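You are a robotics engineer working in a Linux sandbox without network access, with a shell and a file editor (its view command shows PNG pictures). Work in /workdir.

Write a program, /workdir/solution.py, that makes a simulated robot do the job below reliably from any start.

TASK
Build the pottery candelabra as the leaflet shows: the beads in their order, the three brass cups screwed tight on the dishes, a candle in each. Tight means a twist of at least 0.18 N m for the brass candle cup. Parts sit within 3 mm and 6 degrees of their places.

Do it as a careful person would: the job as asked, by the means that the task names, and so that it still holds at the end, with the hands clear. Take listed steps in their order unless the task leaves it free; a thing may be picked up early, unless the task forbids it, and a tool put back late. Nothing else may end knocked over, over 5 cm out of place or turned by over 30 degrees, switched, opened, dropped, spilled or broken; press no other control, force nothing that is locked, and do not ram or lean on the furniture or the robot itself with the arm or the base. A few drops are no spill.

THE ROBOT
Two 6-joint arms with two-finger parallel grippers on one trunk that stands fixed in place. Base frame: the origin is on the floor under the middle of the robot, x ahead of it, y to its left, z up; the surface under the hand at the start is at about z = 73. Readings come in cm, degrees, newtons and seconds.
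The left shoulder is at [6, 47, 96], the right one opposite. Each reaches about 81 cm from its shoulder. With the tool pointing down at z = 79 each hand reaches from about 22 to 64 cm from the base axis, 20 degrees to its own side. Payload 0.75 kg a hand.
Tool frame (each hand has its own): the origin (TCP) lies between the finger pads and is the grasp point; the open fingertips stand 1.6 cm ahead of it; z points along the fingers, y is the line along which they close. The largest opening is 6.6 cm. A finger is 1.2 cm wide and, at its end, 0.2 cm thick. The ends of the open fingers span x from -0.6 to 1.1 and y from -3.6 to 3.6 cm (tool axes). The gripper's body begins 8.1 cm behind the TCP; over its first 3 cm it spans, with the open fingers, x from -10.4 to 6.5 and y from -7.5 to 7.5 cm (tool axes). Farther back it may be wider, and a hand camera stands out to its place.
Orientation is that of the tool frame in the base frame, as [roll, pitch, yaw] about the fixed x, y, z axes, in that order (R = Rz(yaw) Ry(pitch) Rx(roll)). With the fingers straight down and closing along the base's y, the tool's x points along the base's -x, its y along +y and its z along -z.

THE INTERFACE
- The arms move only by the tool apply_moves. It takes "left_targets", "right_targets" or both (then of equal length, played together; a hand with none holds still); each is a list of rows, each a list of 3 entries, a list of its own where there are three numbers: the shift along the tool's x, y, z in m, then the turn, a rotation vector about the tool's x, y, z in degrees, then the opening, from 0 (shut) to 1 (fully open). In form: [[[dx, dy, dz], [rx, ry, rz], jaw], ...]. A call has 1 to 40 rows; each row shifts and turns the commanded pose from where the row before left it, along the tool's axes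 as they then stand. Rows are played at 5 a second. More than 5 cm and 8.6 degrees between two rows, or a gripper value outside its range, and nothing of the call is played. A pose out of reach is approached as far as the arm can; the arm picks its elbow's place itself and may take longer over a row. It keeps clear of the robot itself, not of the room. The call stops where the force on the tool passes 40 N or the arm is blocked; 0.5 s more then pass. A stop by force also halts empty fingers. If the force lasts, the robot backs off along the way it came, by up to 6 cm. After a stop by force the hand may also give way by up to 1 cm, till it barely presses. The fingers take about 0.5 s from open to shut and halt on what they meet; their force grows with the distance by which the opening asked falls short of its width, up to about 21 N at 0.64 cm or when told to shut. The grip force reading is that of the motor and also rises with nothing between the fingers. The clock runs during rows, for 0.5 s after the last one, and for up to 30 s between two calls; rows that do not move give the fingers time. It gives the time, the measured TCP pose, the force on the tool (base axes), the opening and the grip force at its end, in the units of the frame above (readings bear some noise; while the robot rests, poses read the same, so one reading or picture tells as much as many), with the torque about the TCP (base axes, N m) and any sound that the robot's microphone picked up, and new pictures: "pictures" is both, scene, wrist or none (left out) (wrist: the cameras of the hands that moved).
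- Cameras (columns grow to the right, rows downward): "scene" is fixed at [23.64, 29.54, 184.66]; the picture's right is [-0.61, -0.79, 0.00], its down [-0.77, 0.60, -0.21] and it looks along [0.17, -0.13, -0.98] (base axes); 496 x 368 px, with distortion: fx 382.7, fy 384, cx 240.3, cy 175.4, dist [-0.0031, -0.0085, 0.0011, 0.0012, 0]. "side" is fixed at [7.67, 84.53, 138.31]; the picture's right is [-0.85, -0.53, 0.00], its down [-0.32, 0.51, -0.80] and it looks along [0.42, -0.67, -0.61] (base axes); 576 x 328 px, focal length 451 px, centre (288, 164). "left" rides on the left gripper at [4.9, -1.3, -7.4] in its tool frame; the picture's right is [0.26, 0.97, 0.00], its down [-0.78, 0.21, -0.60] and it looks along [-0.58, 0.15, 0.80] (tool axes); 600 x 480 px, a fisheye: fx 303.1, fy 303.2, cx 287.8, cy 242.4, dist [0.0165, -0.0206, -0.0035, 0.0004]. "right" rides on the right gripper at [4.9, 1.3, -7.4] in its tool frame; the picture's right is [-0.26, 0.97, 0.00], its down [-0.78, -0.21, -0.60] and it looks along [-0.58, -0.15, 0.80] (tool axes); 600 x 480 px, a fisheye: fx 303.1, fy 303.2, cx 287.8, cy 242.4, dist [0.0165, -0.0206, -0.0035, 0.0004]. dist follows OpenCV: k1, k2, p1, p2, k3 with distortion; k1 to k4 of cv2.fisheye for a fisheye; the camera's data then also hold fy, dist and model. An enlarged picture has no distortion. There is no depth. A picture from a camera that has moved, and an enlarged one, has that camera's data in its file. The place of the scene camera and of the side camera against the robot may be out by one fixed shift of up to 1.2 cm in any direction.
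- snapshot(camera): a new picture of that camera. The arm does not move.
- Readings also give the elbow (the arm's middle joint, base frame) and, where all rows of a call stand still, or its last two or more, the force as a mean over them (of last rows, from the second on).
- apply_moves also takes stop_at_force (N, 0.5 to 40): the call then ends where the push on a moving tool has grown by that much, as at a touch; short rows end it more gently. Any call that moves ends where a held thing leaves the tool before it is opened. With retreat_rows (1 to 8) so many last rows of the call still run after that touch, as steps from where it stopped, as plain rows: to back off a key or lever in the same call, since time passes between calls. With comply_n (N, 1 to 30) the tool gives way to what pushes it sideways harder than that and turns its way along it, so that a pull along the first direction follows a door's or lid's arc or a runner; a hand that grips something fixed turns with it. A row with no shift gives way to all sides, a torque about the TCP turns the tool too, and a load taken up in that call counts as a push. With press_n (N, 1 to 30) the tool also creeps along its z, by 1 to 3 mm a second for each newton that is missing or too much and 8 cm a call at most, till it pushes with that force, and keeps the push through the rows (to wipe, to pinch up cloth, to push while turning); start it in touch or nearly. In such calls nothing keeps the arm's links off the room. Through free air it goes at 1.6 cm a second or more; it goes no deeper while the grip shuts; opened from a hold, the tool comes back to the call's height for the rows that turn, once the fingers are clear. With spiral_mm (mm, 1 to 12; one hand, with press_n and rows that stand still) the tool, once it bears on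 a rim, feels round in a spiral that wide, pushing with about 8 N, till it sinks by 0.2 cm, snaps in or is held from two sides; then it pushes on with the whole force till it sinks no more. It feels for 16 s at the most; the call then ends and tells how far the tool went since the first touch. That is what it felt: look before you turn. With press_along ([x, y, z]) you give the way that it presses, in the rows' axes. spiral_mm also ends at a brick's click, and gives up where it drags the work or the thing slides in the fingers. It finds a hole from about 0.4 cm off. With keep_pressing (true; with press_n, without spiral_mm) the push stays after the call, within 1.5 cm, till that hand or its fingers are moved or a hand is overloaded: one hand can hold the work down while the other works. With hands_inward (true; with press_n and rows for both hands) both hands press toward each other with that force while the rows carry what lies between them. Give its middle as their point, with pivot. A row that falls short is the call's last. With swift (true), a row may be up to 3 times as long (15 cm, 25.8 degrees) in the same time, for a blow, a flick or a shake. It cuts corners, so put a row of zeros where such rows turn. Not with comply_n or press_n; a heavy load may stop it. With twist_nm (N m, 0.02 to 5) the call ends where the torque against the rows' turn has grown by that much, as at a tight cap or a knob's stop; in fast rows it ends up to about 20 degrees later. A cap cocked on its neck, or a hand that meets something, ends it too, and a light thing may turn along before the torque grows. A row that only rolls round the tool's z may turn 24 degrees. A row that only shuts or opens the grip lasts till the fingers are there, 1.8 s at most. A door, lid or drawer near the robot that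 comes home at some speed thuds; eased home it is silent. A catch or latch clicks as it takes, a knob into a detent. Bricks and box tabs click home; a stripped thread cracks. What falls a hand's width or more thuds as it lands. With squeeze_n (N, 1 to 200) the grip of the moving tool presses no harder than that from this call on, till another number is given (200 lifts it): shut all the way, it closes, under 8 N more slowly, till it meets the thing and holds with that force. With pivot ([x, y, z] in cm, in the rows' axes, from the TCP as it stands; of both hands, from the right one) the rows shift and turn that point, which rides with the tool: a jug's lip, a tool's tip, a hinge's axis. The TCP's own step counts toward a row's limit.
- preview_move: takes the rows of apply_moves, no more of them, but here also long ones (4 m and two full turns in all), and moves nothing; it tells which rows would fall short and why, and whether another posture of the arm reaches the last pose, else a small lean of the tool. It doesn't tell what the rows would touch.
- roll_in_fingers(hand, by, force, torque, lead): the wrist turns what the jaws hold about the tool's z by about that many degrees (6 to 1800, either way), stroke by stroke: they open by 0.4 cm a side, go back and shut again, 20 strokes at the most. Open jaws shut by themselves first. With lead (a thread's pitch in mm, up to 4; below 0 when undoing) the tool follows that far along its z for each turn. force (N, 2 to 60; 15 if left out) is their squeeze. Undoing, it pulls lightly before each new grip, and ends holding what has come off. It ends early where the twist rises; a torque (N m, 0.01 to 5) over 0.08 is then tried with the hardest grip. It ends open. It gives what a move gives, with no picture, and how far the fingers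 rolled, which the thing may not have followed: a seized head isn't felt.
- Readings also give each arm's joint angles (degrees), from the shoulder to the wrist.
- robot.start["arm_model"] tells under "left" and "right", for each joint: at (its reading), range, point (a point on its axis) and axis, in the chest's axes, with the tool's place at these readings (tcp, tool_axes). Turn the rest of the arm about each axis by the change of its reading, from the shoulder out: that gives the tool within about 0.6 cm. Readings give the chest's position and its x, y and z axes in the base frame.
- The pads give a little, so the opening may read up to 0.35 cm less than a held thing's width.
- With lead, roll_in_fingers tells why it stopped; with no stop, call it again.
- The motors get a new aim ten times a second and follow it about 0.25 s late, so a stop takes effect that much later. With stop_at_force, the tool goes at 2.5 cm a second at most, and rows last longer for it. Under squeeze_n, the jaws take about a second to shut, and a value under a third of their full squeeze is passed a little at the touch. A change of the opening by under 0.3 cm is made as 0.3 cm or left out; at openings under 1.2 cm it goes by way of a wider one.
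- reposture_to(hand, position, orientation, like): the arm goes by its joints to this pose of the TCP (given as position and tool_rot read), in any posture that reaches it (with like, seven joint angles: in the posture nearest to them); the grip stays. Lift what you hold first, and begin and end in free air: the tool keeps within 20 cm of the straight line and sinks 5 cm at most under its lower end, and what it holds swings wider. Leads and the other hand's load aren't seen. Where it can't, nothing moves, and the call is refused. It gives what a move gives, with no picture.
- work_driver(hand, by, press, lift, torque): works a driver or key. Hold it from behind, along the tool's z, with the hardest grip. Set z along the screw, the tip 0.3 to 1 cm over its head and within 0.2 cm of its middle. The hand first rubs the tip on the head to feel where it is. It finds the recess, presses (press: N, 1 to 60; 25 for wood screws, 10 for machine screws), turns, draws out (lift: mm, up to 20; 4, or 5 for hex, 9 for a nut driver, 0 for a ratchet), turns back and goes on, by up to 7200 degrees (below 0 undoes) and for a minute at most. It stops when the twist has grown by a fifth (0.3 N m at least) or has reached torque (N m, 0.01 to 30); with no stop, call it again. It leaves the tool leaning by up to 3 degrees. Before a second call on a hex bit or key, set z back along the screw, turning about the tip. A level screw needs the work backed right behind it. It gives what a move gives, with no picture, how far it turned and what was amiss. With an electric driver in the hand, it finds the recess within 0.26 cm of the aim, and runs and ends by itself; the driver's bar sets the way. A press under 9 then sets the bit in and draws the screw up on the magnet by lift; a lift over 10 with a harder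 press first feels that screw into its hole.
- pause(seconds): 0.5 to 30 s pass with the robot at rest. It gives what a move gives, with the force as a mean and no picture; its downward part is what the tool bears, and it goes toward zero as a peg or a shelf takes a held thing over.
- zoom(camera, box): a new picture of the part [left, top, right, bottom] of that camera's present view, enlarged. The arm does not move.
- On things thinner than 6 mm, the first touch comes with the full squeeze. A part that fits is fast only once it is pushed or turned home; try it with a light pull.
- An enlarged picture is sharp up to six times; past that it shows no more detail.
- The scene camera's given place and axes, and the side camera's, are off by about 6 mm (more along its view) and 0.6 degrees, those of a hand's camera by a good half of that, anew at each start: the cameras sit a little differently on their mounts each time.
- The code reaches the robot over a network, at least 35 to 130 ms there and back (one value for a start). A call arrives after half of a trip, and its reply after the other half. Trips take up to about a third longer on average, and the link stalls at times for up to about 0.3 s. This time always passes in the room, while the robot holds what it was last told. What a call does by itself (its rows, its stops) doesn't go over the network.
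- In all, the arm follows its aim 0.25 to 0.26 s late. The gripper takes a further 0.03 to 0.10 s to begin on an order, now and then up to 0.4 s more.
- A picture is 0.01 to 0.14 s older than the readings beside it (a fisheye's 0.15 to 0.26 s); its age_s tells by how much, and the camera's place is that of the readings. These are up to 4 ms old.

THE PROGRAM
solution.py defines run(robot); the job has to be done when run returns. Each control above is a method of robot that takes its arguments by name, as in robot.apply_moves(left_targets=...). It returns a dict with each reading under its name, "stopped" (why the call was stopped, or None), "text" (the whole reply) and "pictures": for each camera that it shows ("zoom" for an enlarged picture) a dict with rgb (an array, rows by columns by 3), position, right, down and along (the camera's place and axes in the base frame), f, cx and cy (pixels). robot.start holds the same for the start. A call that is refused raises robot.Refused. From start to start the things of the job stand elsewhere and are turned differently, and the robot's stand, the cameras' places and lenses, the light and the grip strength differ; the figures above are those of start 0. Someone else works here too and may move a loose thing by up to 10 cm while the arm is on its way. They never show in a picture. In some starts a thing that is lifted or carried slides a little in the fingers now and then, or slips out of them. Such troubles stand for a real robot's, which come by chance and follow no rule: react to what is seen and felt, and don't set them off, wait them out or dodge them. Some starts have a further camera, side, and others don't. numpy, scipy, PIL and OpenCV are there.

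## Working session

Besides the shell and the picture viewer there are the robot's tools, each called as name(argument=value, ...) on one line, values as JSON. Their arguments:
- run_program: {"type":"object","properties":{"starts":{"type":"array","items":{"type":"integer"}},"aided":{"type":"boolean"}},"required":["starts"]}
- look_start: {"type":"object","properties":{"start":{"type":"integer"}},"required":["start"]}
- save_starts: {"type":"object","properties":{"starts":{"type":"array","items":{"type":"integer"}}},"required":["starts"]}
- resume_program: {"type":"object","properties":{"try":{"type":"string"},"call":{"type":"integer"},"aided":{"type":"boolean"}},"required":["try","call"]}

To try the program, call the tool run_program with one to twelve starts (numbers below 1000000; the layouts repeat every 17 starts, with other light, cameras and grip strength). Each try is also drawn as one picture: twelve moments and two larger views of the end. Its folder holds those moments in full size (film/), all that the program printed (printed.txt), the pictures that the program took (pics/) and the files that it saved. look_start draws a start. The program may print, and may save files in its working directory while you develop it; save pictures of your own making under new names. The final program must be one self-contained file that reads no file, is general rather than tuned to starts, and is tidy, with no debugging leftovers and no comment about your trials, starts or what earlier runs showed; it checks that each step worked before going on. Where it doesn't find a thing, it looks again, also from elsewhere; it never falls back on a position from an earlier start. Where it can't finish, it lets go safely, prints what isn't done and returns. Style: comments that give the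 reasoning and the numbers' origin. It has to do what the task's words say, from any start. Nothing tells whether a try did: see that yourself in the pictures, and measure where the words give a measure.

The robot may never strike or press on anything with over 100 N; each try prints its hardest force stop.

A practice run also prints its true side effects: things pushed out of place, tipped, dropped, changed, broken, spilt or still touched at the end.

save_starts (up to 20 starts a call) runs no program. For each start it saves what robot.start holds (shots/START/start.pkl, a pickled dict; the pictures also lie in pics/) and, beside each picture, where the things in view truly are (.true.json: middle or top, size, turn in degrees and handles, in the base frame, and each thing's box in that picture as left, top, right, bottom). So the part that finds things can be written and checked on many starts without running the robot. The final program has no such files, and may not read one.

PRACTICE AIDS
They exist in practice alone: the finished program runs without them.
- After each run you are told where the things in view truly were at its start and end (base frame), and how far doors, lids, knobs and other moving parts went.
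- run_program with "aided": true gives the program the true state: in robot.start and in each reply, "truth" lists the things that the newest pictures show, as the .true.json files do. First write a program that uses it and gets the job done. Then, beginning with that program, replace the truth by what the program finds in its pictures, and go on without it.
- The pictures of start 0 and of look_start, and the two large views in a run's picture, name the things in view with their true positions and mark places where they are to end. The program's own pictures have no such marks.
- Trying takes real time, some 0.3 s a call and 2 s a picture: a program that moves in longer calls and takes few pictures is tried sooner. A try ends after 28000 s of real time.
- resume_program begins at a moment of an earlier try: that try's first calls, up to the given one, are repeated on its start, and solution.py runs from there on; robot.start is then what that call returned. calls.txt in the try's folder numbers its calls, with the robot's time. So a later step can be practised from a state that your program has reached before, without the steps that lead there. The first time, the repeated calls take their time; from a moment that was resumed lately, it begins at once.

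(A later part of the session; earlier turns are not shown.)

```bash
cd /workdir && cat src/p3_arm.py src/p4_base.py
```

```text
# ------------------------------------------------------------------------------------- the arms

# The links, as robot.start["arm_model"] gives them: the elbow sits 6 cm off the upper arm's line.
UPPER_ARM, FOREARM, HAND = np.array([6.0, 0.0, 30.0]), 30.0, 19.975
LONGEST = 59.3                       # shoulder to wrist; 60.6 with the elbow quite straight
LOWEST = np.array([-170, -100, 14, -150, 7, -168])     # joint ranges, kept off their ends and
HIGHEST = np.array([170, 69.8, 165, 150, 122, 168])    # off the straight wrist
ROW_SHIFT, ROW_TURN, MOST_ROWS = 4.8, 8.3, 40          # just under what apply_moves accepts
# A joint lags its aim by SAG times the weight's leverage on it, and by FRICTION against its way.
SAG = np.array([0, 0.45, 0.42, 0, 1.6, 0])
FRICTION = np.array([0.24, 0.25, 0.4, 0.16, 0.17, 0.33])
LOADED_FRICTION = np.array([0, 0.2, 0, 0, 0, 0])
DOWN = np.diag([-1.0, 1.0, -1.0])    # fingers down, the hand's camera toward the robot


def leaning(bearing, lean):
    """Tool axes with the fingers tipped by `lean` from straight down toward `bearing`."""
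    return about(2, bearing) @ about(1, -np.asarray(lean)) @ DOWN


class Arm:
    """One arm.  Its poses and joint angles are the true ones: the readings plus `zero`."""

    def __init__(self, robot, side):
        self.robot, self.side = robot, side
        self.sign = -1 if side == 'left' else 1
        self.shoulder = (np.array(robot.start['chest position'])
                         + robot.start['arm_model'][side]['point'][1])
        self.zero = np.zeros(6)
        self.way = np.zeros(6)       # the way that each joint last went, from -1 to 1
        self.bias = np.zeros(6)      # the lag that the last free move showed beyond the model's
        self.jaw = 1.0
        self.parked = self.calibrated = self.camera_known = False
        self.held = None             # the Thing in the fingers, its pose in the tool's frame
        self.note(robot.start)
        self.lose_aim()
        p, R = self.forward(self.read)
        picture = robot.start['pictures'][side]
        self.eye = (picture['position'] - p) @ R                     # the camera on the tool
        self.axes = np.array([picture[k] for k in ('right', 'down', 'along')]) @ R

    # ---- kinematics, for one pose or many

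    def links(self, q):
        """The joints' axes, a point on each, and the tool's pose."""
        q = np.asarray(q, float)
        R = np.broadcast_to(np.eye(3), q.shape[:-1] + (3, 3))
        p = np.broadcast_to(self.shoulder, q.shape[:-1] + (3,))
        axes, points = [], []
        for j, (axis, link) in enumerate(((2, 0 * UP), (1, UPPER_ARM), (1, FOREARM * UP),
                                          (2, 0 * UP), (1, 0 * UP), (2, HAND * UP))):
            sign = self.sign if axis == 2 else 1
            axes.append(sign * R[..., axis])
            points.append(p)
            R = R @ about(axis, sign * q[..., j])
            p = p + R @ link
        return np.stack(axes, -2), np.stack(points, -2), p, R

    def forward(self, q):
        return self.links(q)[2:]

    def inverse(self, p, R):
        """Joint angles with the elbow up; a pose out of reach gives a straight elbow."""
        wrist = p - HAND * R[..., 2] - self.shoulder
        upper, offset = norm(UPPER_ARM), np.arctan2(UPPER_ARM[0], UPPER_ARM[2])
        bend = np.arccos(np.clip((norm(wrist) ** 2 - upper ** 2 - FOREARM ** 2)
                                 / (2 * upper * FOREARM), -1, 1))
        tip = (np.arctan2(norm(wrist[..., :2]), wrist[..., 2])
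               - np.arctan2(FOREARM * np.sin(bend), upper + FOREARM * np.cos(bend)))
        bearing = np.arctan2(wrist[..., 1], wrist[..., 0])
        M = np.swapaxes(about(2, np.degrees(bearing)) @ about(1, np.degrees(tip + bend)), -1, -2) @ R
        return np.degrees(np.stack([
            self.sign * bearing, tip - offset, bend + offset,
            self.sign * np.arctan2(M[..., 1, 2], M[..., 0, 2]),
            np.arccos(np.clip(M[..., 2, 2], -1, 1)),
            self.sign * np.arctan2(M[..., 2, 1], -M[..., 2, 0])], -1))

    def spare(self, p, R):
        """How far within reach a pose is, in cm or in units of 5 degrees; below 0 if out."""
        q = self.inverse(p, R) - self.zero
        return np.minimum(LONGEST - norm(p - HAND * R[..., 2] - self.shoulder),
                          np.minimum(q - LOWEST, HIGHEST - q).min(-1) / 5)

    def jacobian(self, q, point):
        """Shift of a point riding on the tool, and the tool's turn, per degree of each joint."""
        axes, points, _, _ = self.links(q)
        return np.c_[np.radians(np.cross(axes, point - points)), axes].T

    def bearing(self, point):
        return np.degrees(np.arctan2(*(point - self.shoulder)[1::-1]))

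    # ---- readings

    def note(self, reply):
        roll, pitch, yaw = reply[self.side + '_tool_rot']
        self.read = self.inverse(np.array(reply[self.side + '_position']),
                                 about(2, yaw) @ about(1, pitch) @ about(0, roll))
        self.opening = reply[self.side + '_finger_gap']
        self.reply = reply
        return reply

    @property
    def q(self):
        return self.read + self.zero

    @property
    def pose(self):
        return self.forward(self.q)

    def picture(self):
        """The hand camera's picture that came with the last move, or else a new one."""
        return (self.reply.get('pictures', {}).pop(self.side, None)
                or self.robot.snapshot(camera=self.side)['pictures'][self.side])

    def view(self, picture=None):
        """What the hand's camera sees, with the fingers masked."""
        p, R = self.pose
        view = View(picture or self.picture(), p + R @ self.eye, self.axes @ R.T)
        view.cover(fingers(self.opening, FINGER[:3]), p, R)
        view.cover(fingers(self.opening, FINGER[2:]), p, R, grow=10)
        return view

    def find_camera(self, pictures):
        """Correct the camera's place on the tool by where the open fingers show in it."""
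        model, fits = fingers(FULL_OPENING, FINGER[:2]), []
        for picture in pictures:
            view = View(picture, self.eye, self.axes)
            view.cover(fingers(FULL_OPENING, ((-1.9, -2, 2, 0, 2.2),) + FINGER[2:]),
                       np.zeros(3), np.eye(3))
            starts = [p for depth in (-0.07, 0, 0.07)
                      for p in search(view, model, -depth * self.eye, np.eye(3), 50)]
            # The cameras sit some 0.35 cm and 0.35 degrees off their given places.
            fits.append(best(Fit(view, model, (p, np.eye(3)), belief(0.35, 0.3),
                                 (10, 6, 4, 3, 2, 1.5, 1.5), (np.zeros(3), np.eye(3)), 0.1)
                             for p in starts))
        fit = best(fits)
        debug('camera', self.side, fit.p, turn_vector(fit.R), [round(f.score, 2) for f in fits])  #DEV
        if fit.score < 0.75:
            raise Trouble(f'the {self.side} fingers do not show in their camera')
        self.eye, self.axes = (self.eye - fit.p) @ fit.R, self.axes @ fit.R
        self.camera_known = True

    # ---- motion

    def lag_at(self, q, way):
        """By how much the aim has to lead the joints when they go this way."""
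        axes, points, _, R = self.links(q)
        # The weights of upper arm, forearm and hand, on a lever of 30 cm.
        centres = ((0.8, points[1:3].mean(0), 1), (0.7, points[2:4].mean(0), 2),
                   (1.0, points[4] + 8 * R[:, 2], 5))
        load = sum(weight * (np.cross(centre - points, UP) * axes).sum(1) * (np.arange(6) <= last)
                   for weight, centre, last in centres) / 30
        return SAG * load + (FRICTION + LOADED_FRICTION * np.abs(load)) * way + self.bias

    def lose_aim(self):
        """At the start and after a stop, the commanded angles can only be guessed."""
        self.way = np.zeros(6)
        self.aim, self.aim_known = self.read + self.lag_at(self.q, 0), False

    def jump(self, q):
        """Go to q by the robot's own planning.  This also makes the aim known again."""
        self.bias, self.way = np.zeros(6), np.zeros(6)
        aim = q - self.zero + self.lag_at(q, 0)
        p, R = self.forward(aim)
        orientation = np.degrees([np.arctan2(R[2, 1], R[2, 2]), -np.arcsin(R[2, 0]),
                                  np.arctan2(R[1, 0], R[0, 0])])
        self.note(self.robot.reposture_to(hand=self.side, position=p.tolist(),
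                                          orientation=orientation.tolist(),
                                          like=np.insert(aim, 2, 0).tolist()))
        self.aim, self.aim_known = aim, True

    def play(self, rows, picture=False, **options):
        """Send rows to the robot.  A stop that was not asked for is trouble, as is falling short."""
        while rows:
            now, rows = rows[:MOST_ROWS], rows[MOST_ROWS:]
            reply = self.note(self.robot.apply_moves(
                pictures='wrist' if picture and not rows else 'none',
                **{self.side + '_targets': now}, **options))
            if reply['stopped']:
                debug('stopped', reply['stopped'])  #DEV
                self.lose_aim()
                if 'left the tool' in reply['stopped']:
                    self.held = None
                if 'twist_nm' in options and 'torque' in reply['stopped']:
                    break
                raise Trouble(reply['stopped'].split(';')[0])
            if 'hand out of reach' in reply['text']:
                debug('short', [k for k in reply['text'].split('\n') if 'out of reach' in k])  #DEV
                self.lose_aim()
                raise Trouble(f'the {self.side} hand could not go all the way')
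        return reply

    def follow(self, path, picture=False, rest=0, free=True):
        """Go through these joint angles, about one row each.

        The aim leads each joint by its lag.  What is left over at the end of a `free` move,
        one that ends in touch with nothing, is added to that lead.
        """
        rows, last = [], self.q
        for q in path:
            self.way = np.clip(self.way + (q - last) / 0.04, -1, 1)
            last, goal = q, q - self.zero + self.lag_at(q, self.way)
            rows += self.rows(self.aim, goal)
            self.aim = goal
        # A fisheye's picture is up to 0.26 s old, so the hand rests for two rows before it.
        self.play(rows + [[[0, 0, 0], [0, 0, 0], self.jaw]] * max(rest, 2 * picture), picture)
        debug('  follow', self.side, len(rows), 'miss', last - self.q, 'xyz', self.pose[0] - self.forward(last)[0], 'F', self.reply[self.side + '_wrist_force'], '' if free else 'touch')  #DEV
        if free:
            self.bias = np.clip(self.bias + last - self.q, -1.5, 1.5)
            self.aim_known &= np.abs(self.bias).max() < 1.5

    def rows(self, start, end):
        """Rows for apply_moves that take the aim from one set of joint angles to another."""
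        for count in range(1, 200):
            p, R = self.forward(np.linspace(start, end, count + 1))
            shifts = [R[i].T @ (p[i + 1] - p[i]) for i in range(count)]
            turns = [turn_vector(R[i].T @ R[i + 1]) for i in range(count)]
            if norm(shifts).max() < ROW_SHIFT and norm(turns).max() < ROW_TURN:
                break
        return [[(s / 100).tolist(), t.tolist(), self.jaw] for s, t in zip(shifts, turns)]

    def line(self, start, end):
        """Joint angles along the straight way between two poses."""
        (p0, R0), (p1, R1) = start, end
        twist = turn_vector(R1 @ R0.T)
        t = np.linspace(0, 1, int(norm(p1 - p0) + norm(twist) / 3) + 2)
        return self.inverse(p0 + (p1 - p0) * t[:, None], np.array([turn(twist * k) @ R0 for k in t]))

    def glide(self, path, pace=4.0, **options):
        """Follow a close-set joint path at `pace` cm a row, easing in and out against swinging."""
        p, R = self.forward(path)
        turns = np.degrees(norm(np.diff(R, axis=0).reshape(-1, 9))) / np.sqrt(2)
        way = np.r_[0, np.cumsum(np.maximum(norm(np.diff(p, axis=0)) / pace, turns / 7.5) + 1e-6)]
        count = int(way[-1]) + 1 + (2 if pace > 1 else 0)
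        steps = np.minimum(np.minimum(np.arange(count), np.arange(count)[::-1]) * 0.35 + 0.3, 1)
        marks = np.cumsum(steps) / steps.sum() * way[-1]
        self.follow(np.array([np.interp(marks, way, joint) for joint in path.T]).T, **options)

    def move(self, p, R=None, pace=2.0, **options):
        """Go straight to a pose; without R the tool keeps its direction."""
        path = self.line(self.pose, (p, self.pose[1] if R is None else R))
        if np.abs(np.diff(path, axis=0)).max() > 40:
            raise Trouble(f'the {self.side} wrist would have to flip over')
        self.glide(path, pace, **options)

    def miss(self, point, goal):
        """The way from a point given in the tool's frame to a goal."""
        p, R = self.pose
        return goal - p - R @ point

    def steer(self, point, goal, axis, step, free=True):
        """Take a step along `axis`, and edge a point of the tool toward the line through `goal`.

        The wrist does the edging: the big joints stick and overshoot when they are reversed.
        """
        p, R = self.pose
        sideways = frame(axis)[:, :2].T
        joints = np.array([[0.05, 0, 0, 0, 0, 0], [0, 0, 0, 0, 0.5, 0],
                           [0, 0, 0, 1, 0, -np.cos(np.radians(self.q[4]))]]).T
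        J = sideways @ self.jacobian(self.q, p + R @ point)[:3] @ joints
        edge = J.T @ np.linalg.solve(J @ J.T + 0.02 ** 2 * np.eye(2),
                                     sideways @ self.miss(point, goal))
        self.follow([self.inverse(p + step * axis, R) + 0.7 * joints @ edge], free=free)

    def settle(self, point, goal, axis, within):
        """Bring a point of the tool onto the line through `goal` along `axis`."""
        for _ in range(4):
            if norm(across(self.miss(point, goal), axis)) > within:
                self.steer(point, goal, axis, 0)
        debug('settle %.2f' % norm(across(self.miss(point, goal), axis)))  #DEV

    def thread(self, point, goal, axis, depth):
        """Lower a point of the tool through `goal` to this depth.  Tells whether it got there."""
        last, held_up = np.inf, 0
        for _ in range(24):
            miss = self.miss(point, goal)
            height, off = -miss @ axis, norm(across(miss, axis))
            stuck, last = last - height < 0.08, height
            held_up += stuck
            debug('    thread', frame(axis).T @ -miss, held_up, self.reply[self.side + '_wrist_force'])  #DEV
            if height < -depth or held_up > 7 or off > 0.9:
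                break
            # A step of 0.4 cm pushes with some 6 N; much more would swing a part in the fingers.
            # Caught on a chamfer, it is edged round in a small circle until it slips in.
            aside = 0.25 * (stuck and held_up > 1) * frame(axis) @ about(2, 135 * held_up)[:, 0]
            self.steer(point, goal + aside, axis, -0.25 - stuck * (0.08 + 0.03 * held_up),
                       free=height > 0.4)
        return height < -depth and off < 0.45

    def grip(self, opening):
        """Set the fingers' opening and give them time to get there."""
        self.jaw = min(opening / FULL_OPENING, 1.0)
        self.follow([], rest=3, free=False)

    def release(self, opening):
        """Let go, taking the strain off the joints so that the hand doesn't spring away."""
        self.way = np.zeros(6)
        self.follow([self.q], free=False)
        self.held = None
        self.grip(opening)

    def roll(self, by, pace, **options):
        """Turn the last joint alone, clockwise as the tool looks, at `pace` degrees a row.

        Returns the torque against that turn afterwards, in N m.
        """
        count = int(abs(by) / pace) + 1
        self.aim = self.aim + np.eye(6)[5] * self.sign * by
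        self.play([[[0, 0, 0], [0, 0, by / count], self.jaw]] * count, **options)
        return -self.forward(self.read)[1][:, 2] @ self.reply[self.side + '_moment']


# ------------------------------------------------------------------ the base, and arm calibration

class Base:
    """The candelabra as built so far, and a Kalman filter on its pose and both arms' zeros.

    The arms are a few degrees off their readings, mostly through wrong joint zeros.  Each
    sighting of the base from another posture tells more of these.
    """
    ZERO_SPREAD = [1.5, 1.0, 1.0, 4.0, 1.5, 3.0]
    PLAY = np.array([0.07, 0.07, 0.1, 0.2, 0.2, 0.2])     # gear play, which no reading shows

    def __init__(self, arms, p, R):
        self.arms, self.p, self.R = arms, p, R
        self.stacks = [[], [], []]                        # the kinds on each rod, from below
        self.ends_known = False                           # from overhead they look alike
        self.covariance = np.diag(np.r_[self.ZERO_SPREAD * 2, np.zeros(6)] ** 2)
        self.loosen([2.0, 2.0, 0.5, 3.0, 3.0, 3.0])

    def loosen(self, spread):
        """Allow for the base having moved by about so much."""
        self.covariance[12:, 12:] += np.diag(np.square(spread))

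    def seat(self, index, kind, level=None):
        """Height over the plate of the middle of a part that sits at this level of a stack."""
        below = self.stacks[index][:level]
        return sum(RISE[k] for k in below) + SHAPES[kind].half

    def top(self, index):
        """The middle of a stack's top part, in the base's frame."""
        return np.array([ROD_X[index], 0, self.seat(index, self.stacks[index][-1], -1)])

    def mouth(self, index, kind):
        """Height over the plate at which a part's foot has to enter: a rod's tip or a cup's rim."""
        if kind == 'candle':
            return self.seat(index, 'cup', -1) + SHAPES['cup'].half
        return ROD_LENGTH[index]

    def rods(self):
        return self.p + np.outer(ROD_X, self.R[:, 0])

    @property
    def yaw(self):
        return np.degrees(np.arctan2(self.R[1, 0], self.R[0, 0]))

    def model(self):
        return BARE_BASE + [(SHAPES[kind], np.array([ROD_X[i], 0, self.seat(i, kind, level)]))
                            for i, stack in enumerate(self.stacks)
                            for level, kind in enumerate(stack)]

    def match(self, view, R, spread):
        """The best fit in a view, for a pose that is expected with this covariance."""
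        weight, model, expected = np.linalg.inv(spread), self.model(), (self.p, R)
        doubt = np.sqrt(np.linalg.eigvalsh(spread[:3, :3])[-1])
        fit = Fit(view, model, expected, weight, (8, 5, 3, 2, 1.5, 1.5))
        if doubt < 0.25 and fit.score > 0.6:
            return fit
        # Too unsure for a fit from one start: search the picture at several tilts.
        variances, ways = np.linalg.eigh(spread[3:, 3:])
        tilts = [0 * UP] + [sign * np.sqrt(v) * way for v, way in zip(variances, ways.T)
                            for sign in (1, -1) if v > 1.5 ** 2]
        radius = 20 + 3 * doubt * view.focal[0] / norm(self.p - view.eye)
        starts = [(p, turn(tilt) @ R) for tilt in tilts
                  for p in search(view, model, self.p, turn(tilt) @ R, radius, 1, 0.5)]
        rough = best(Fit(view, model, start, weight, (14, 10, 8, 6, 4, 3, 2), expected, 0.5)
                     for start in starts)
        return best([fit, Fit(view, model, (rough.p, rough.R), weight, (4, 3, 2, 1.5, 1.5), expected)])

    def sight(self, arm, view):
        """Fit the base in a hand's view and learn from it.

        Returns the base's pose as this arm sees it right now, play included.
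        """
        slot = 6 * self.arms.index(arm)
        J = arm.jacobian(arm.q, self.p)
        C = np.zeros((6, 18))
        C[:, slot:slot + 6], C[:, 12:] = -J, np.eye(6)
        S = C @ self.covariance @ C.T + (J * self.PLAY ** 2) @ J.T + np.diag([0.03] * 3 + [0.1] * 3) ** 2
        weight, fit = np.linalg.inv(S), self.match(view, self.R, S)
        if not self.ends_known:
            other = self.match(view, self.R @ about(2, 180), S)
            debug('ends %.2f %.2f' % (fit.score, other.score))  #DEV
            if other.score > fit.score:
                fit, self.R = other, self.R @ about(2, 180)
        surprise = np.r_[fit.p - self.p, turn_vector(fit.R @ self.R.T)]
        debug('sight', arm.side, 'score %.2f len %.0f doubt %.2f' % (fit.score, fit.length, np.sqrt(np.linalg.eigvalsh(S[:3, :3])[-1])), surprise)  #DEV
        show('base', view, fit)  #DEV
        self.fit = fit  #DEV
        if fit.score < 0.5 or fit.length < 15:
            raise Trouble('the base is not where it was expected')
        self.ends_known = True
        gain = self.covariance @ C.T @ weight
        change = gain @ surprise
        self.covariance -= gain @ (S - np.linalg.inv(weight + fit.info)) @ gain.T
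        self.covariance[:12, :12] += np.eye(12) * 0.02 ** 2   # keeps the filter from setting hard
        seen_from, was = arm.pose, (fit.p, fit.R)
        for i, each in enumerate(self.arms):
            each.zero = each.zero + change[6 * i:6 * i + 6]
        self.p, self.R = self.p + change[12:15], turn(change[15:]) @ self.R
        shift = arm.pose[1] @ seen_from[1].T
        return arm.pose[0] + shift @ (was[0] - seen_from[0]), shift @ was[1]
```

```bash
cd /workdir && cat src/p5_survey.py src/p6_room.py
```

```text
# ---------------------------------------------------------------- the table, seen from overhead

TABLE, MAT = 73.0, 73.9              # heights of the table and of the mat on it
MAP_CORNER, MAP_SCALE, MAP_SIZE = np.array([92.0, 80.0]), 5, (420, 800)    # 5 cells to the cm
MAP_HEIGHT = 75.0                    # the pictures are laid onto this plane, that of most parts
MIDDLE = np.s_[110:335, 175:575]     # x 25 to 70, y -35 to 45: mostly dark mat or light table

# Colours as log(red/green), log(green/blue) and log(green), less those of the ground (the mean
# of mat and table), which takes out the light and the camera's cast: mean and spread.
COLOURS = {
    'mat': ((0.05, -0.03, -0.3), (0.04, 0.05, 0.25)),
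    'table': ((-0.04, 0.03, 0.15), (0.035, 0.035, 0.2)),
    'ball': ((-0.48, -0.68, -0.15), (0.15, 0.18, 0.4)),
    'barrel': ((-0.53, 0.0, 0.1), (0.13, 0.12, 0.35)),
    'diamond': ((0.5, -0.05, -0.4), (0.17, 0.13, 0.35)),
    'disc': ((-0.08, 0.6, 0.44), (0.08, 0.2, 0.17)),
    'dish': ((-0.23, -0.24, 0.52), (0.05, 0.07, 0.22)),
    'cup': ((0.22, 0.95, -0.65), (0.17, 0.42, 0.5)),
    'candle': ((-0.1, 0.17, 0.36), (0.07, 0.06, 0.25)),
    'cloth': ((0.39, -0.13, -0.5), (0.05, 0.04, 0.2)),
    'other': ((-0.2, -0.3, -0.5), (0.4, 0.4, 0.9)),
}


def tints(rgb):
    level = np.log(rgb + np.float32(6))
    return np.stack([level[..., 0] - level[..., 1], level[..., 1] - level[..., 2], level[..., 1]], -1)


def cell(point):
    """Row and column on the map."""
    return (MAP_CORNER - np.asarray(point)[..., :2]) * MAP_SCALE


def oblong(length, width, yaw=0.0):
    """A filter kernel on the map: a round-ended bar, or a disc where it is as wide as long."""
    half = int(length / 2 * MAP_SCALE) + 1
    x, y = np.mgrid[-half:half + 1, -half:half + 1] / MAP_SCALE
    X = np.dstack([x, y]) @ about(2, yaw)[:2, :2]
    X[..., 0] = np.maximum(np.abs(X[..., 0]) - (length - width) / 2, 0)
    return (norm(X) <= width / 2).astype(np.uint8)


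def mean_over(image, kernel, hole=None):
    if hole is not None:
        kernel = kernel - np.pad(hole, (len(kernel) - len(hole)) // 2)
    return cv2.filter2D(image, -1, kernel.astype(np.float32) / kernel.sum())


class Thing:
    """A loose part: its kind, its pose, and how well it showed."""

    def __init__(self, kind, p, R, score):
        self.kind, self.shape, self.p, self.R, self.score = kind, SHAPES[kind], p, R, score


def overhead_tiles(robot):
    """The scene camera's view as nine enlarged tiles that overlap a little."""
    height, width = robot.start['pictures']['scene']['rgb'].shape[:2]
    tiles = []
    for column, row in np.ndindex(3, 3):
        box = (np.array([column, row] * 2) * 0.32 + [0, 0, 0.36, 0.36]) * ([width, height] * 2)
        picture = robot.zoom(camera='scene', box=[round(side) for side in box])['pictures']['zoom']
        tiles.append(View(picture, np.array(picture['position']),
                          np.array([picture[k] for k in ('right', 'down', 'along')])))
    return tiles


class Survey:
    """A map of the table from views that were taken at one place, sorted by colour.

    `regions` are the maps of the mat, the cloth and the leaflet, where they are known already.
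    """

    def __init__(self, tiles, regions=None):
        self.tiles, self.eye = tiles, tiles[0].eye
        cells = np.moveaxis(np.indices(MAP_SIZE), 0, -1)
        plane = np.dstack([MAP_CORNER - cells / MAP_SCALE, np.full(MAP_SIZE, MAP_HEIGHT)])
        colour, total = np.zeros(MAP_SIZE + (3,), np.float32), np.zeros(MAP_SIZE, np.float32)
        for tile in tiles:
            pixels = tile.project(plane).astype(np.float32)
            inside = np.minimum(pixels, np.array(tile.mask.shape[::-1]) - 1 - pixels).min(-1)
            weight = np.clip(inside, 0, 40) * tile.shows(pixels) * (angle(self.eye - plane, UP) < 60)
            colour += cv2.remap(tile.smooth, pixels, None, cv2.INTER_LINEAR) * weight[..., None]
            total += weight
        colour /= np.maximum(total, 1e-6)[..., None]
        self.colour = colour  #DEV
        tint = tints(colour)
        sample = tint[MIDDLE][total[MIDDLE] > 0][::9]
        if regions:
            on_mat = regions[0][MIDDLE][total[MIDDLE] > 0][::9] > 0
        else:
            on_mat = sample[:, 2] < np.percentile(sample[:, 2], [25, 80]).mean()
        if on_mat.all() or not on_mat.any():
            raise Trouble('the mat and the table do not both show')
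        for _ in range(1 if regions else 5):
            grounds = np.array([np.median(sample[part], axis=0) for part in (on_mat, ~on_mat)])
            on_mat = norm((sample[:, None] - grounds) * [1, 1, 0.25]).argmin(1) == 0
        tint -= grounds.mean(0)
        odds = {name: np.exp(-0.5 * (((tint - mean) / spread) ** 2).sum(-1)) / np.prod(spread)
                for name, (mean, spread) in COLOURS.items()}
        total = sum(odds.values()) + 0.02
        self.share = {name: (odd / total).astype(np.float32) for name, odd in odds.items()}
        self.ground = self.share['mat'] + self.share['table']
        self.regions = regions or self.find_regions(tint[..., 2] < -0.05)
        self.mat, self.cloth, self.leaflet = self.regions

    def find_regions(self, dark):
        def large(share, width):
            """Where a colour fills patches at least this wide."""
            patch = (mean_over(share, oblong(1.5, 1.5)) > 0.5).astype(np.uint8)
            patch = cv2.morphologyEx(patch, cv2.MORPH_CLOSE, oblong(1.5, 1.5))
            return cv2.morphologyEx(patch, cv2.MORPH_OPEN, oblong(width, width))
        cloth = large(self.share['cloth'] + self.share['diamond'], 5.5)
        far = np.arange(MAP_SIZE[0])[:, None] < cell([68, 0])[0]       # beyond the work
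        leaflet = large((1 - self.ground) * far, 9)
        leaflet &= mean_over(self.share['dish'], oblong(12, 12)) > 0.15
        # The mat is the dark patch in the middle; parts on it may have bitten off corners.
        dark = (cv2.blur(self.share['mat'] * dark, (3, 3)) > 0.5).astype(np.uint8)
        _, patches = cv2.connectedComponents(cv2.morphologyEx(dark, cv2.MORPH_OPEN, oblong(2, 2)))
        middle = patches[MIDDLE]
        cells = np.argwhere(patches == np.bincount(middle[middle > 0], minlength=2).argmax())
        mat = np.zeros(MAP_SIZE, np.uint8)
        if len(cells):
            corners = cv2.boxPoints(cv2.minAreaRect(cells[:, ::-1].astype(np.float32)))
            cv2.fillPoly(mat, [np.round(corners).astype(np.int32)], 1)
        return mat, cloth, leaflet

    def place(self, row_column, height):
        """The point at this height that shows at a cell of the map."""
        seen = np.r_[MAP_CORNER - np.array(row_column) / MAP_SCALE, MAP_HEIGHT]
        return self.eye + (seen - self.eye) * (height - self.eye[2]) / (MAP_HEIGHT - self.eye[2])

    def shown_at(self, points):
        """The cells of the map at which points show."""
        rays = points - self.eye
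        return cell(self.eye + rays * (MAP_HEIGHT - self.eye[2]) / rays[..., 2:])

    def floor(self, row_column):
        row, column = np.clip(np.round(row_column).astype(int), 0, np.array(MAP_SIZE) - 1)
        return MAT if self.mat[row, column] else TABLE

    def find_base(self):
        """The plate's pose, but for which end is which, or None."""
        pale = cv2.resize(self.share['dish'] * (1 - self.leaflet), None, fx=0.5, fy=0.5,
                          interpolation=cv2.INTER_AREA)
        found = []
        for yaw in range(0, 180, 3):
            inner, outer = oblong(14.2, 4.4, yaw), oblong(16.2, 6.4, yaw)   # at half scale
            match = mean_over(pale, inner) - mean_over(pale, outer, inner)
            found.append((match.max(), yaw, np.unravel_index(match.argmax(), match.shape)))
        score, yaw, where = max(found)
        where, along = 2 * np.array(where) + 0.5, about(2, yaw)[:, 0]
        debug('base in map %.2f' % score, yaw)  #DEV
        if score < 0.35:
            return None
        floors = [self.floor(where + MAP_SCALE * x * along[:2]) for x in (-12, 0, 12)]
        height = (np.mean(floors) + floors[1]) / 2 + PLATE_THICKNESS
        return self.place(where, height), about(2, yaw)

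    def patch(self, model, p, R):
        """The cells of the map that a model covers."""
        covered = np.zeros(MAP_SIZE, np.uint8)
        for shape, offset in model:
            cells = self.shown_at((shape.cloud + offset) @ R.T + p)[:, ::-1]
            cv2.fillPoly(covered, [cv2.convexHull(np.round(8 * cells).astype(np.int32))], 1, shift=3)
        return covered

    def hints(self, free):
        """Patches of a part's colour and size with bare ground round them: (kind, cells)."""
        for kind, shape in SHAPES.items():
            share = self.share[kind] + (kind == 'diamond') * self.share['cloth']
            core, reach = 1.7 * shape.radius, 2 * max(shape.radius, shape.half) + 0.6
            ring = oblong(reach + 2, reach + 2), oblong(reach, reach)
            match = ((mean_over(share * free, oblong(core, core)) - mean_over(share, *ring))
                     * np.clip(2 * mean_over(self.ground, *ring), 0, 1))
            cells = np.argwhere((share + self.share['other']) * free > 0.3)
            while match.max() > 0.2:
                where = np.unravel_index(match.argmax(), MAP_SIZE)
                cv2.circle(match, (int(where[1]), int(where[0])), int(0.6 * reach * MAP_SCALE), 0, -1)
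                for _ in range(3):
                    blob = cells[norm(cells - where) < 0.5 * reach * MAP_SCALE]
                    where = blob.mean(0) if len(blob) else where
                if len(blob) > 20:
                    yield kind, blob

    def try_as(self, kind, blob, lying):
        """The thing that a patch shows if it is of this kind, scored by outline and colour."""
        shape, where = SHAPES[kind], blob.mean(0)
        p = self.place(where, self.floor(where) + (shape.radius if lying else shape.half))
        tile = min(self.tiles, key=lambda t: np.abs(t.project(p) / t.mask.shape[::-1] - 0.5).max())
        if lying:
            along = np.r_[np.linalg.eigh(np.cov(blob.T))[1][:, 1], 0]
            starts = [(p, frame(along @ about(2, yaw))) for yaw in (-35, 0, 35, 145, 180, 215)]
        else:
            starts = [(q, np.eye(3)) for q in search(tile, alone(shape), p, np.eye(3), 14)]
        fit = best(Fit(tile, alone(shape), start, belief([0.7, 0.7, 0.2], [4, 4, 15]),
                       (5, 3, 2, 1.5, 1.5)) for start in starts)
        patch = self.patch(alone(shape), fit.p, fit.R)
        inside, border = patch > 0, cv2.dilate(patch, oblong(1.4, 1.4)) > patch
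        if not inside.any():
            return Thing(kind, p, np.eye(3), 0), inside
        contrast = self.ground[border].mean() - self.ground[inside].mean()
        score = 0.35 * fit.score + 0.4 * contrast + 0.25 * self.share[kind][inside].mean()
        return Thing(kind, fit.p, fit.R if lying else np.eye(3), score), inside

    def count_as_ground(self, model, p, R):
        """Make the pale plate part of the ground, so that a coloured part shows on it."""
        plate = cv2.dilate(self.patch(model, p, R), oblong(1.4, 1.4))
        for name in ('dish', 'candle', 'other'):
            self.ground += self.share[name] * plate
            self.share[name] *= 1 - plate

    def find_things(self, model, p, R):
        """All that may be loose parts, beside the candelabra that stands at this pose."""
        taken = cv2.dilate(self.patch(model, p, R), oblong(1.4, 1.4)) | self.leaflet | self.cloth
        taken[int(cell([16, 0])[0]):] = 1                  # the robot's own place
        # Glare and shade make the yellowish parts look alike, so each is tried as all of them.
        alike, guesses = ('disc', 'dish', 'cup', 'candle'), []
        for hint, blob in self.hints(1 - taken):
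            for kind in alike if hint in alike else (hint,):
                guesses += [self.try_as(kind, blob, lying)
                            for lying in range(1 + (kind in ('barrel', 'cup', 'candle')))]
        things = []
        for thing, inside in sorted(guesses, key=lambda guess: -guess[0].score):
            if thing.score > 0.4 and taken[inside].mean() < 0.35:
                things.append(thing)
                taken |= inside
        return things


# ------------------------------------------------------------------------------ keeping clear

# Balls (x, y, z, radius) that fill a finger, with y counted from half the opening, and the rest
# of the hand: its rail, the camera in use, the second camera on the far side, and the wrist.
FINGER_BALLS = np.array([(x, y, z, r) for *xs, y, z, r in (
    (0.05, 0.55, 0.15, 1.4, 0.27), (-0.2, 0.65, 0.38, 0.6, 0.38), (-0.45, 0.75, 0.66, -0.5, 0.55),
    (-0.7, 0.8, 1.0, -1.7, 0.75), (-0.9, 0.9, 1.3, -3.0, 1.0), (-1.6, 1.6, 1.65, -4.6, 1.3),
    (-1.7, 1.7, 1.85, -6.2, 1.4)) for x in xs])
HAND_BALLS = np.array([(x, y, -8.7, 1.8) for x in (-1.6, 1.6) for y in (-6.2, -3.1, 0, 3.1, 6.2)]
                      + [(5.2, y, -8.6, 1.8) for y in (-1.3, 1.3)]
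                      + [(-5.5, 0, -10.8, 2.2), (-9.8, 0, -11.7, 3.4)]
                      + [(0, 0, z, 3.4) for z in (-13, -16.5, -20)])
# The robot won't let a hand into its own stand: behind this x and below this z, as they read.
STAND_X, STAND_Z = 18.4, 84.6
NO_WAY = 1000.0                      # the cost of what can't be done


def outside(sideways, upward):
    """Signed distance from a body, given those from its side and from its end."""
    return (np.hypot(np.maximum(sideways, 0), np.maximum(upward, 0))
            + np.minimum(np.maximum(sideways, upward), 0))


def off_plate(points):
    """Level distance from the plate's outline, for points in the base's frame."""
    return outside(np.abs(points[..., 0]) - 12.3, np.abs(points[..., 1]) - PLATE_HALF_WIDTH + 2) - 2


class Room:
    """Everything that stands on the table, for working out how close a hand comes to it."""

    def __init__(self, survey, things, base):
        self.things, self.base = things, base
        self.shift = np.zeros(3)     # where the arms find things, less where the survey saw them

        def distances(region):
            away, within = (cv2.distanceTransform(part.astype(np.uint8), cv2.DIST_L2, 5)
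                            for part in (region == 0, region > 0))
            return np.clip(away - within, -500, 500) / MAP_SCALE
        self.regions = survey.regions
        self.maps = np.dstack([distances(region) for region in self.regions])

    def slide(self, offset):
        """Move all that the survey saw, once a hand has seen how far off it is."""
        self.shift = self.shift + offset * [1, 1, 0]
        for thing in self.things:
            thing.p = thing.p + offset * [1, 1, 0]

    def level_gaps(self, points):
        """Level distances from the mat, the cloth and the leaflet; below 0 inside."""
        cells = np.clip(np.round(cell(points - self.shift)).astype(int), 0, np.array(MAP_SIZE) - 1)
        return np.moveaxis(self.maps[cells[..., 0], cells[..., 1]], -1, 0)

    def floor(self, points):
        return np.where(self.level_gaps(points)[0] < 0, MAT, TABLE)

    def gaps(self, points, radii, without=()):
        """The gaps between balls and each obstacle, along a new last axis."""
        mat, cloth, leaflet = self.level_gaps(points)
        height, base = points[..., 2] - TABLE, self.base
        gaps = [np.minimum(height, outside(mat, height - (MAT - TABLE))),
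                outside(cloth, height - np.clip(4 - cloth, 4, 10)) + 1,   # a soft heap, 10 cm high
                leaflet + 0.2 * np.maximum(height - 2, 0)]                # it leans back
        # A loose candle falls over at a touch, so it gets a centimetre more, which is also how
        # far the fingers come in as they close.
        bodies = [(t.p, t.R[:, 2], t.shape, 1.0 * (t.kind == 'candle'))
                  for t in self.things if t not in without]
        if base not in without:
            local = (points - base.p) @ base.R
            gaps.append(outside(off_plate(local), local[..., 2]))
            bodies += [(base.p + base.R @ offset, base.R[:, 2], shape, 0.0)
                       for shape, offset in base.model()[1:]]
        low, high = points.reshape(-1, 3).min(0) - 12, points.reshape(-1, 3).max(0) + 12
        for centre, axis, shape, margin in bodies:
            if (low < centre).all() and (centre < high).all():
                relative = points - centre
                along = relative @ axis
                beside = np.sqrt(np.maximum((relative ** 2).sum(-1) - along ** 2, 0))
                gaps.append(outside(beside - shape.radius, np.abs(along) - shape.half) - margin)
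        return np.stack(gaps, -1) - np.asarray(radii)[..., None]

    @staticmethod
    def arm_balls(arm, q, opening, held=None):
        """The middles and radii of balls that fill the fingers, the hand and the forearm."""
        _, joints, p, R = arm.links(q)
        finger = FINGER_BALLS + [0, opening / 2, 0, 0]
        balls = [finger, finger * [1, -1, 1, 1], HAND_BALLS]
        if held:
            reach = max(held.shape.half - 0.6 * held.shape.radius, 0)
            balls.append([np.r_[held.p + k * reach * held.R[:, 2], 1.15 * held.shape.radius]
                          for k in (-1, 0, 1)])
        balls = np.vstack(balls)
        forearm = [joints[..., 4, :] * (1 - k) + joints[..., 2, :] * k for k in (0.15, 0.3, 0.5)]
        points = np.concatenate([p[..., None, :] + balls[:, :3] @ np.swapaxes(R, -1, -2),
                                 np.stack(forearm, -2)], -2)
        return points, np.r_[balls[:, 3], [3.3] * 3]

    def stand_gap(self, arm, q, held=None):
        points, radii = self.arm_balls(arm, q - arm.zero, FULL_OPENING, held)
        return (outside(points[..., 0] - STAND_X, points[..., 2] - STAND_Z) - radii).min(-1)

    def arm_gaps(self, arm, q, opening, without=(), held=None):
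        """The least gap between the arm and each obstacle, for each set of joint angles."""
        gaps = self.gaps(*self.arm_balls(arm, q, opening, held), without)
        gaps[..., :2 * len(FINGER_BALLS), 0] += 0.6        # the fingertips may brush the floor
        return np.concatenate([gaps.min(-2), self.stand_gap(arm, q, held)[..., None]], -1)

    def cost(self, arm, p, R, opening, stations, without=()):
        """How awkward it is to work at each of these poses.

        The hand also has to pass `stations`: (cm back along the tool, cm up) from the pose.
        """
        back, up = np.array(stations, float).T[..., None]
        points = p[..., None, :] - back * R[..., None, :, 2] + up * UP
        axes = np.broadcast_to(R[..., None, :, :], points.shape + (3,))
        spare = arm.spare(points, axes).min(-1)
        able = (spare > 0) & (R[..., 2, 2] < -0.2)
        cost = np.full(spare.shape, NO_WAY)
        if able.any():
            q = arm.inverse(points[able], axes[able])
            gaps = self.arm_gaps(arm, q, opening, without).min(1)
            cost[able] = (np.square(np.maximum(1.5 - gaps, 0)).sum(-1)
                          + 40 * np.maximum(0.2 - gaps, 0).sum(-1)
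                          + 0.7 * np.square(np.maximum(2 - spare[able], 0))
                          + np.square(q[:, 0, 3] / 90) + np.square(q[:, 0, 5] / 150)
                          + NO_WAY * (gaps.min(-1) < -0.3))
        return cost

    def route(self, arm, p, R):
        """A joint path to a pose: up, across at the lowest height that is clear, and down."""
        def raised(point, axes, height):
            point = np.r_[point[:2], max(height, point[2])]
            while norm(point - HAND * axes[:, 2] - arm.shoulder) > LONGEST + 0.5:
                point = point + 0.3 * unit((arm.shoulder - point) * [1, 1, 0])
            return point, axes
        for height in np.arange(min(arm.pose[0][2], p[2]), 108, 2):
            first, last = raised(*arm.pose, height), raised(p, R, height)
            over = np.linspace(arm.inverse(*first), arm.inverse(*last), 40)
            opening = max(arm.opening, arm.jaw * FULL_OPENING)
            if self.arm_gaps(arm, over, opening, held=arm.held).min() > 2.2:
                break
        return np.vstack([arm.line(arm.pose, first), over, arm.line(last, (p, R))])
```

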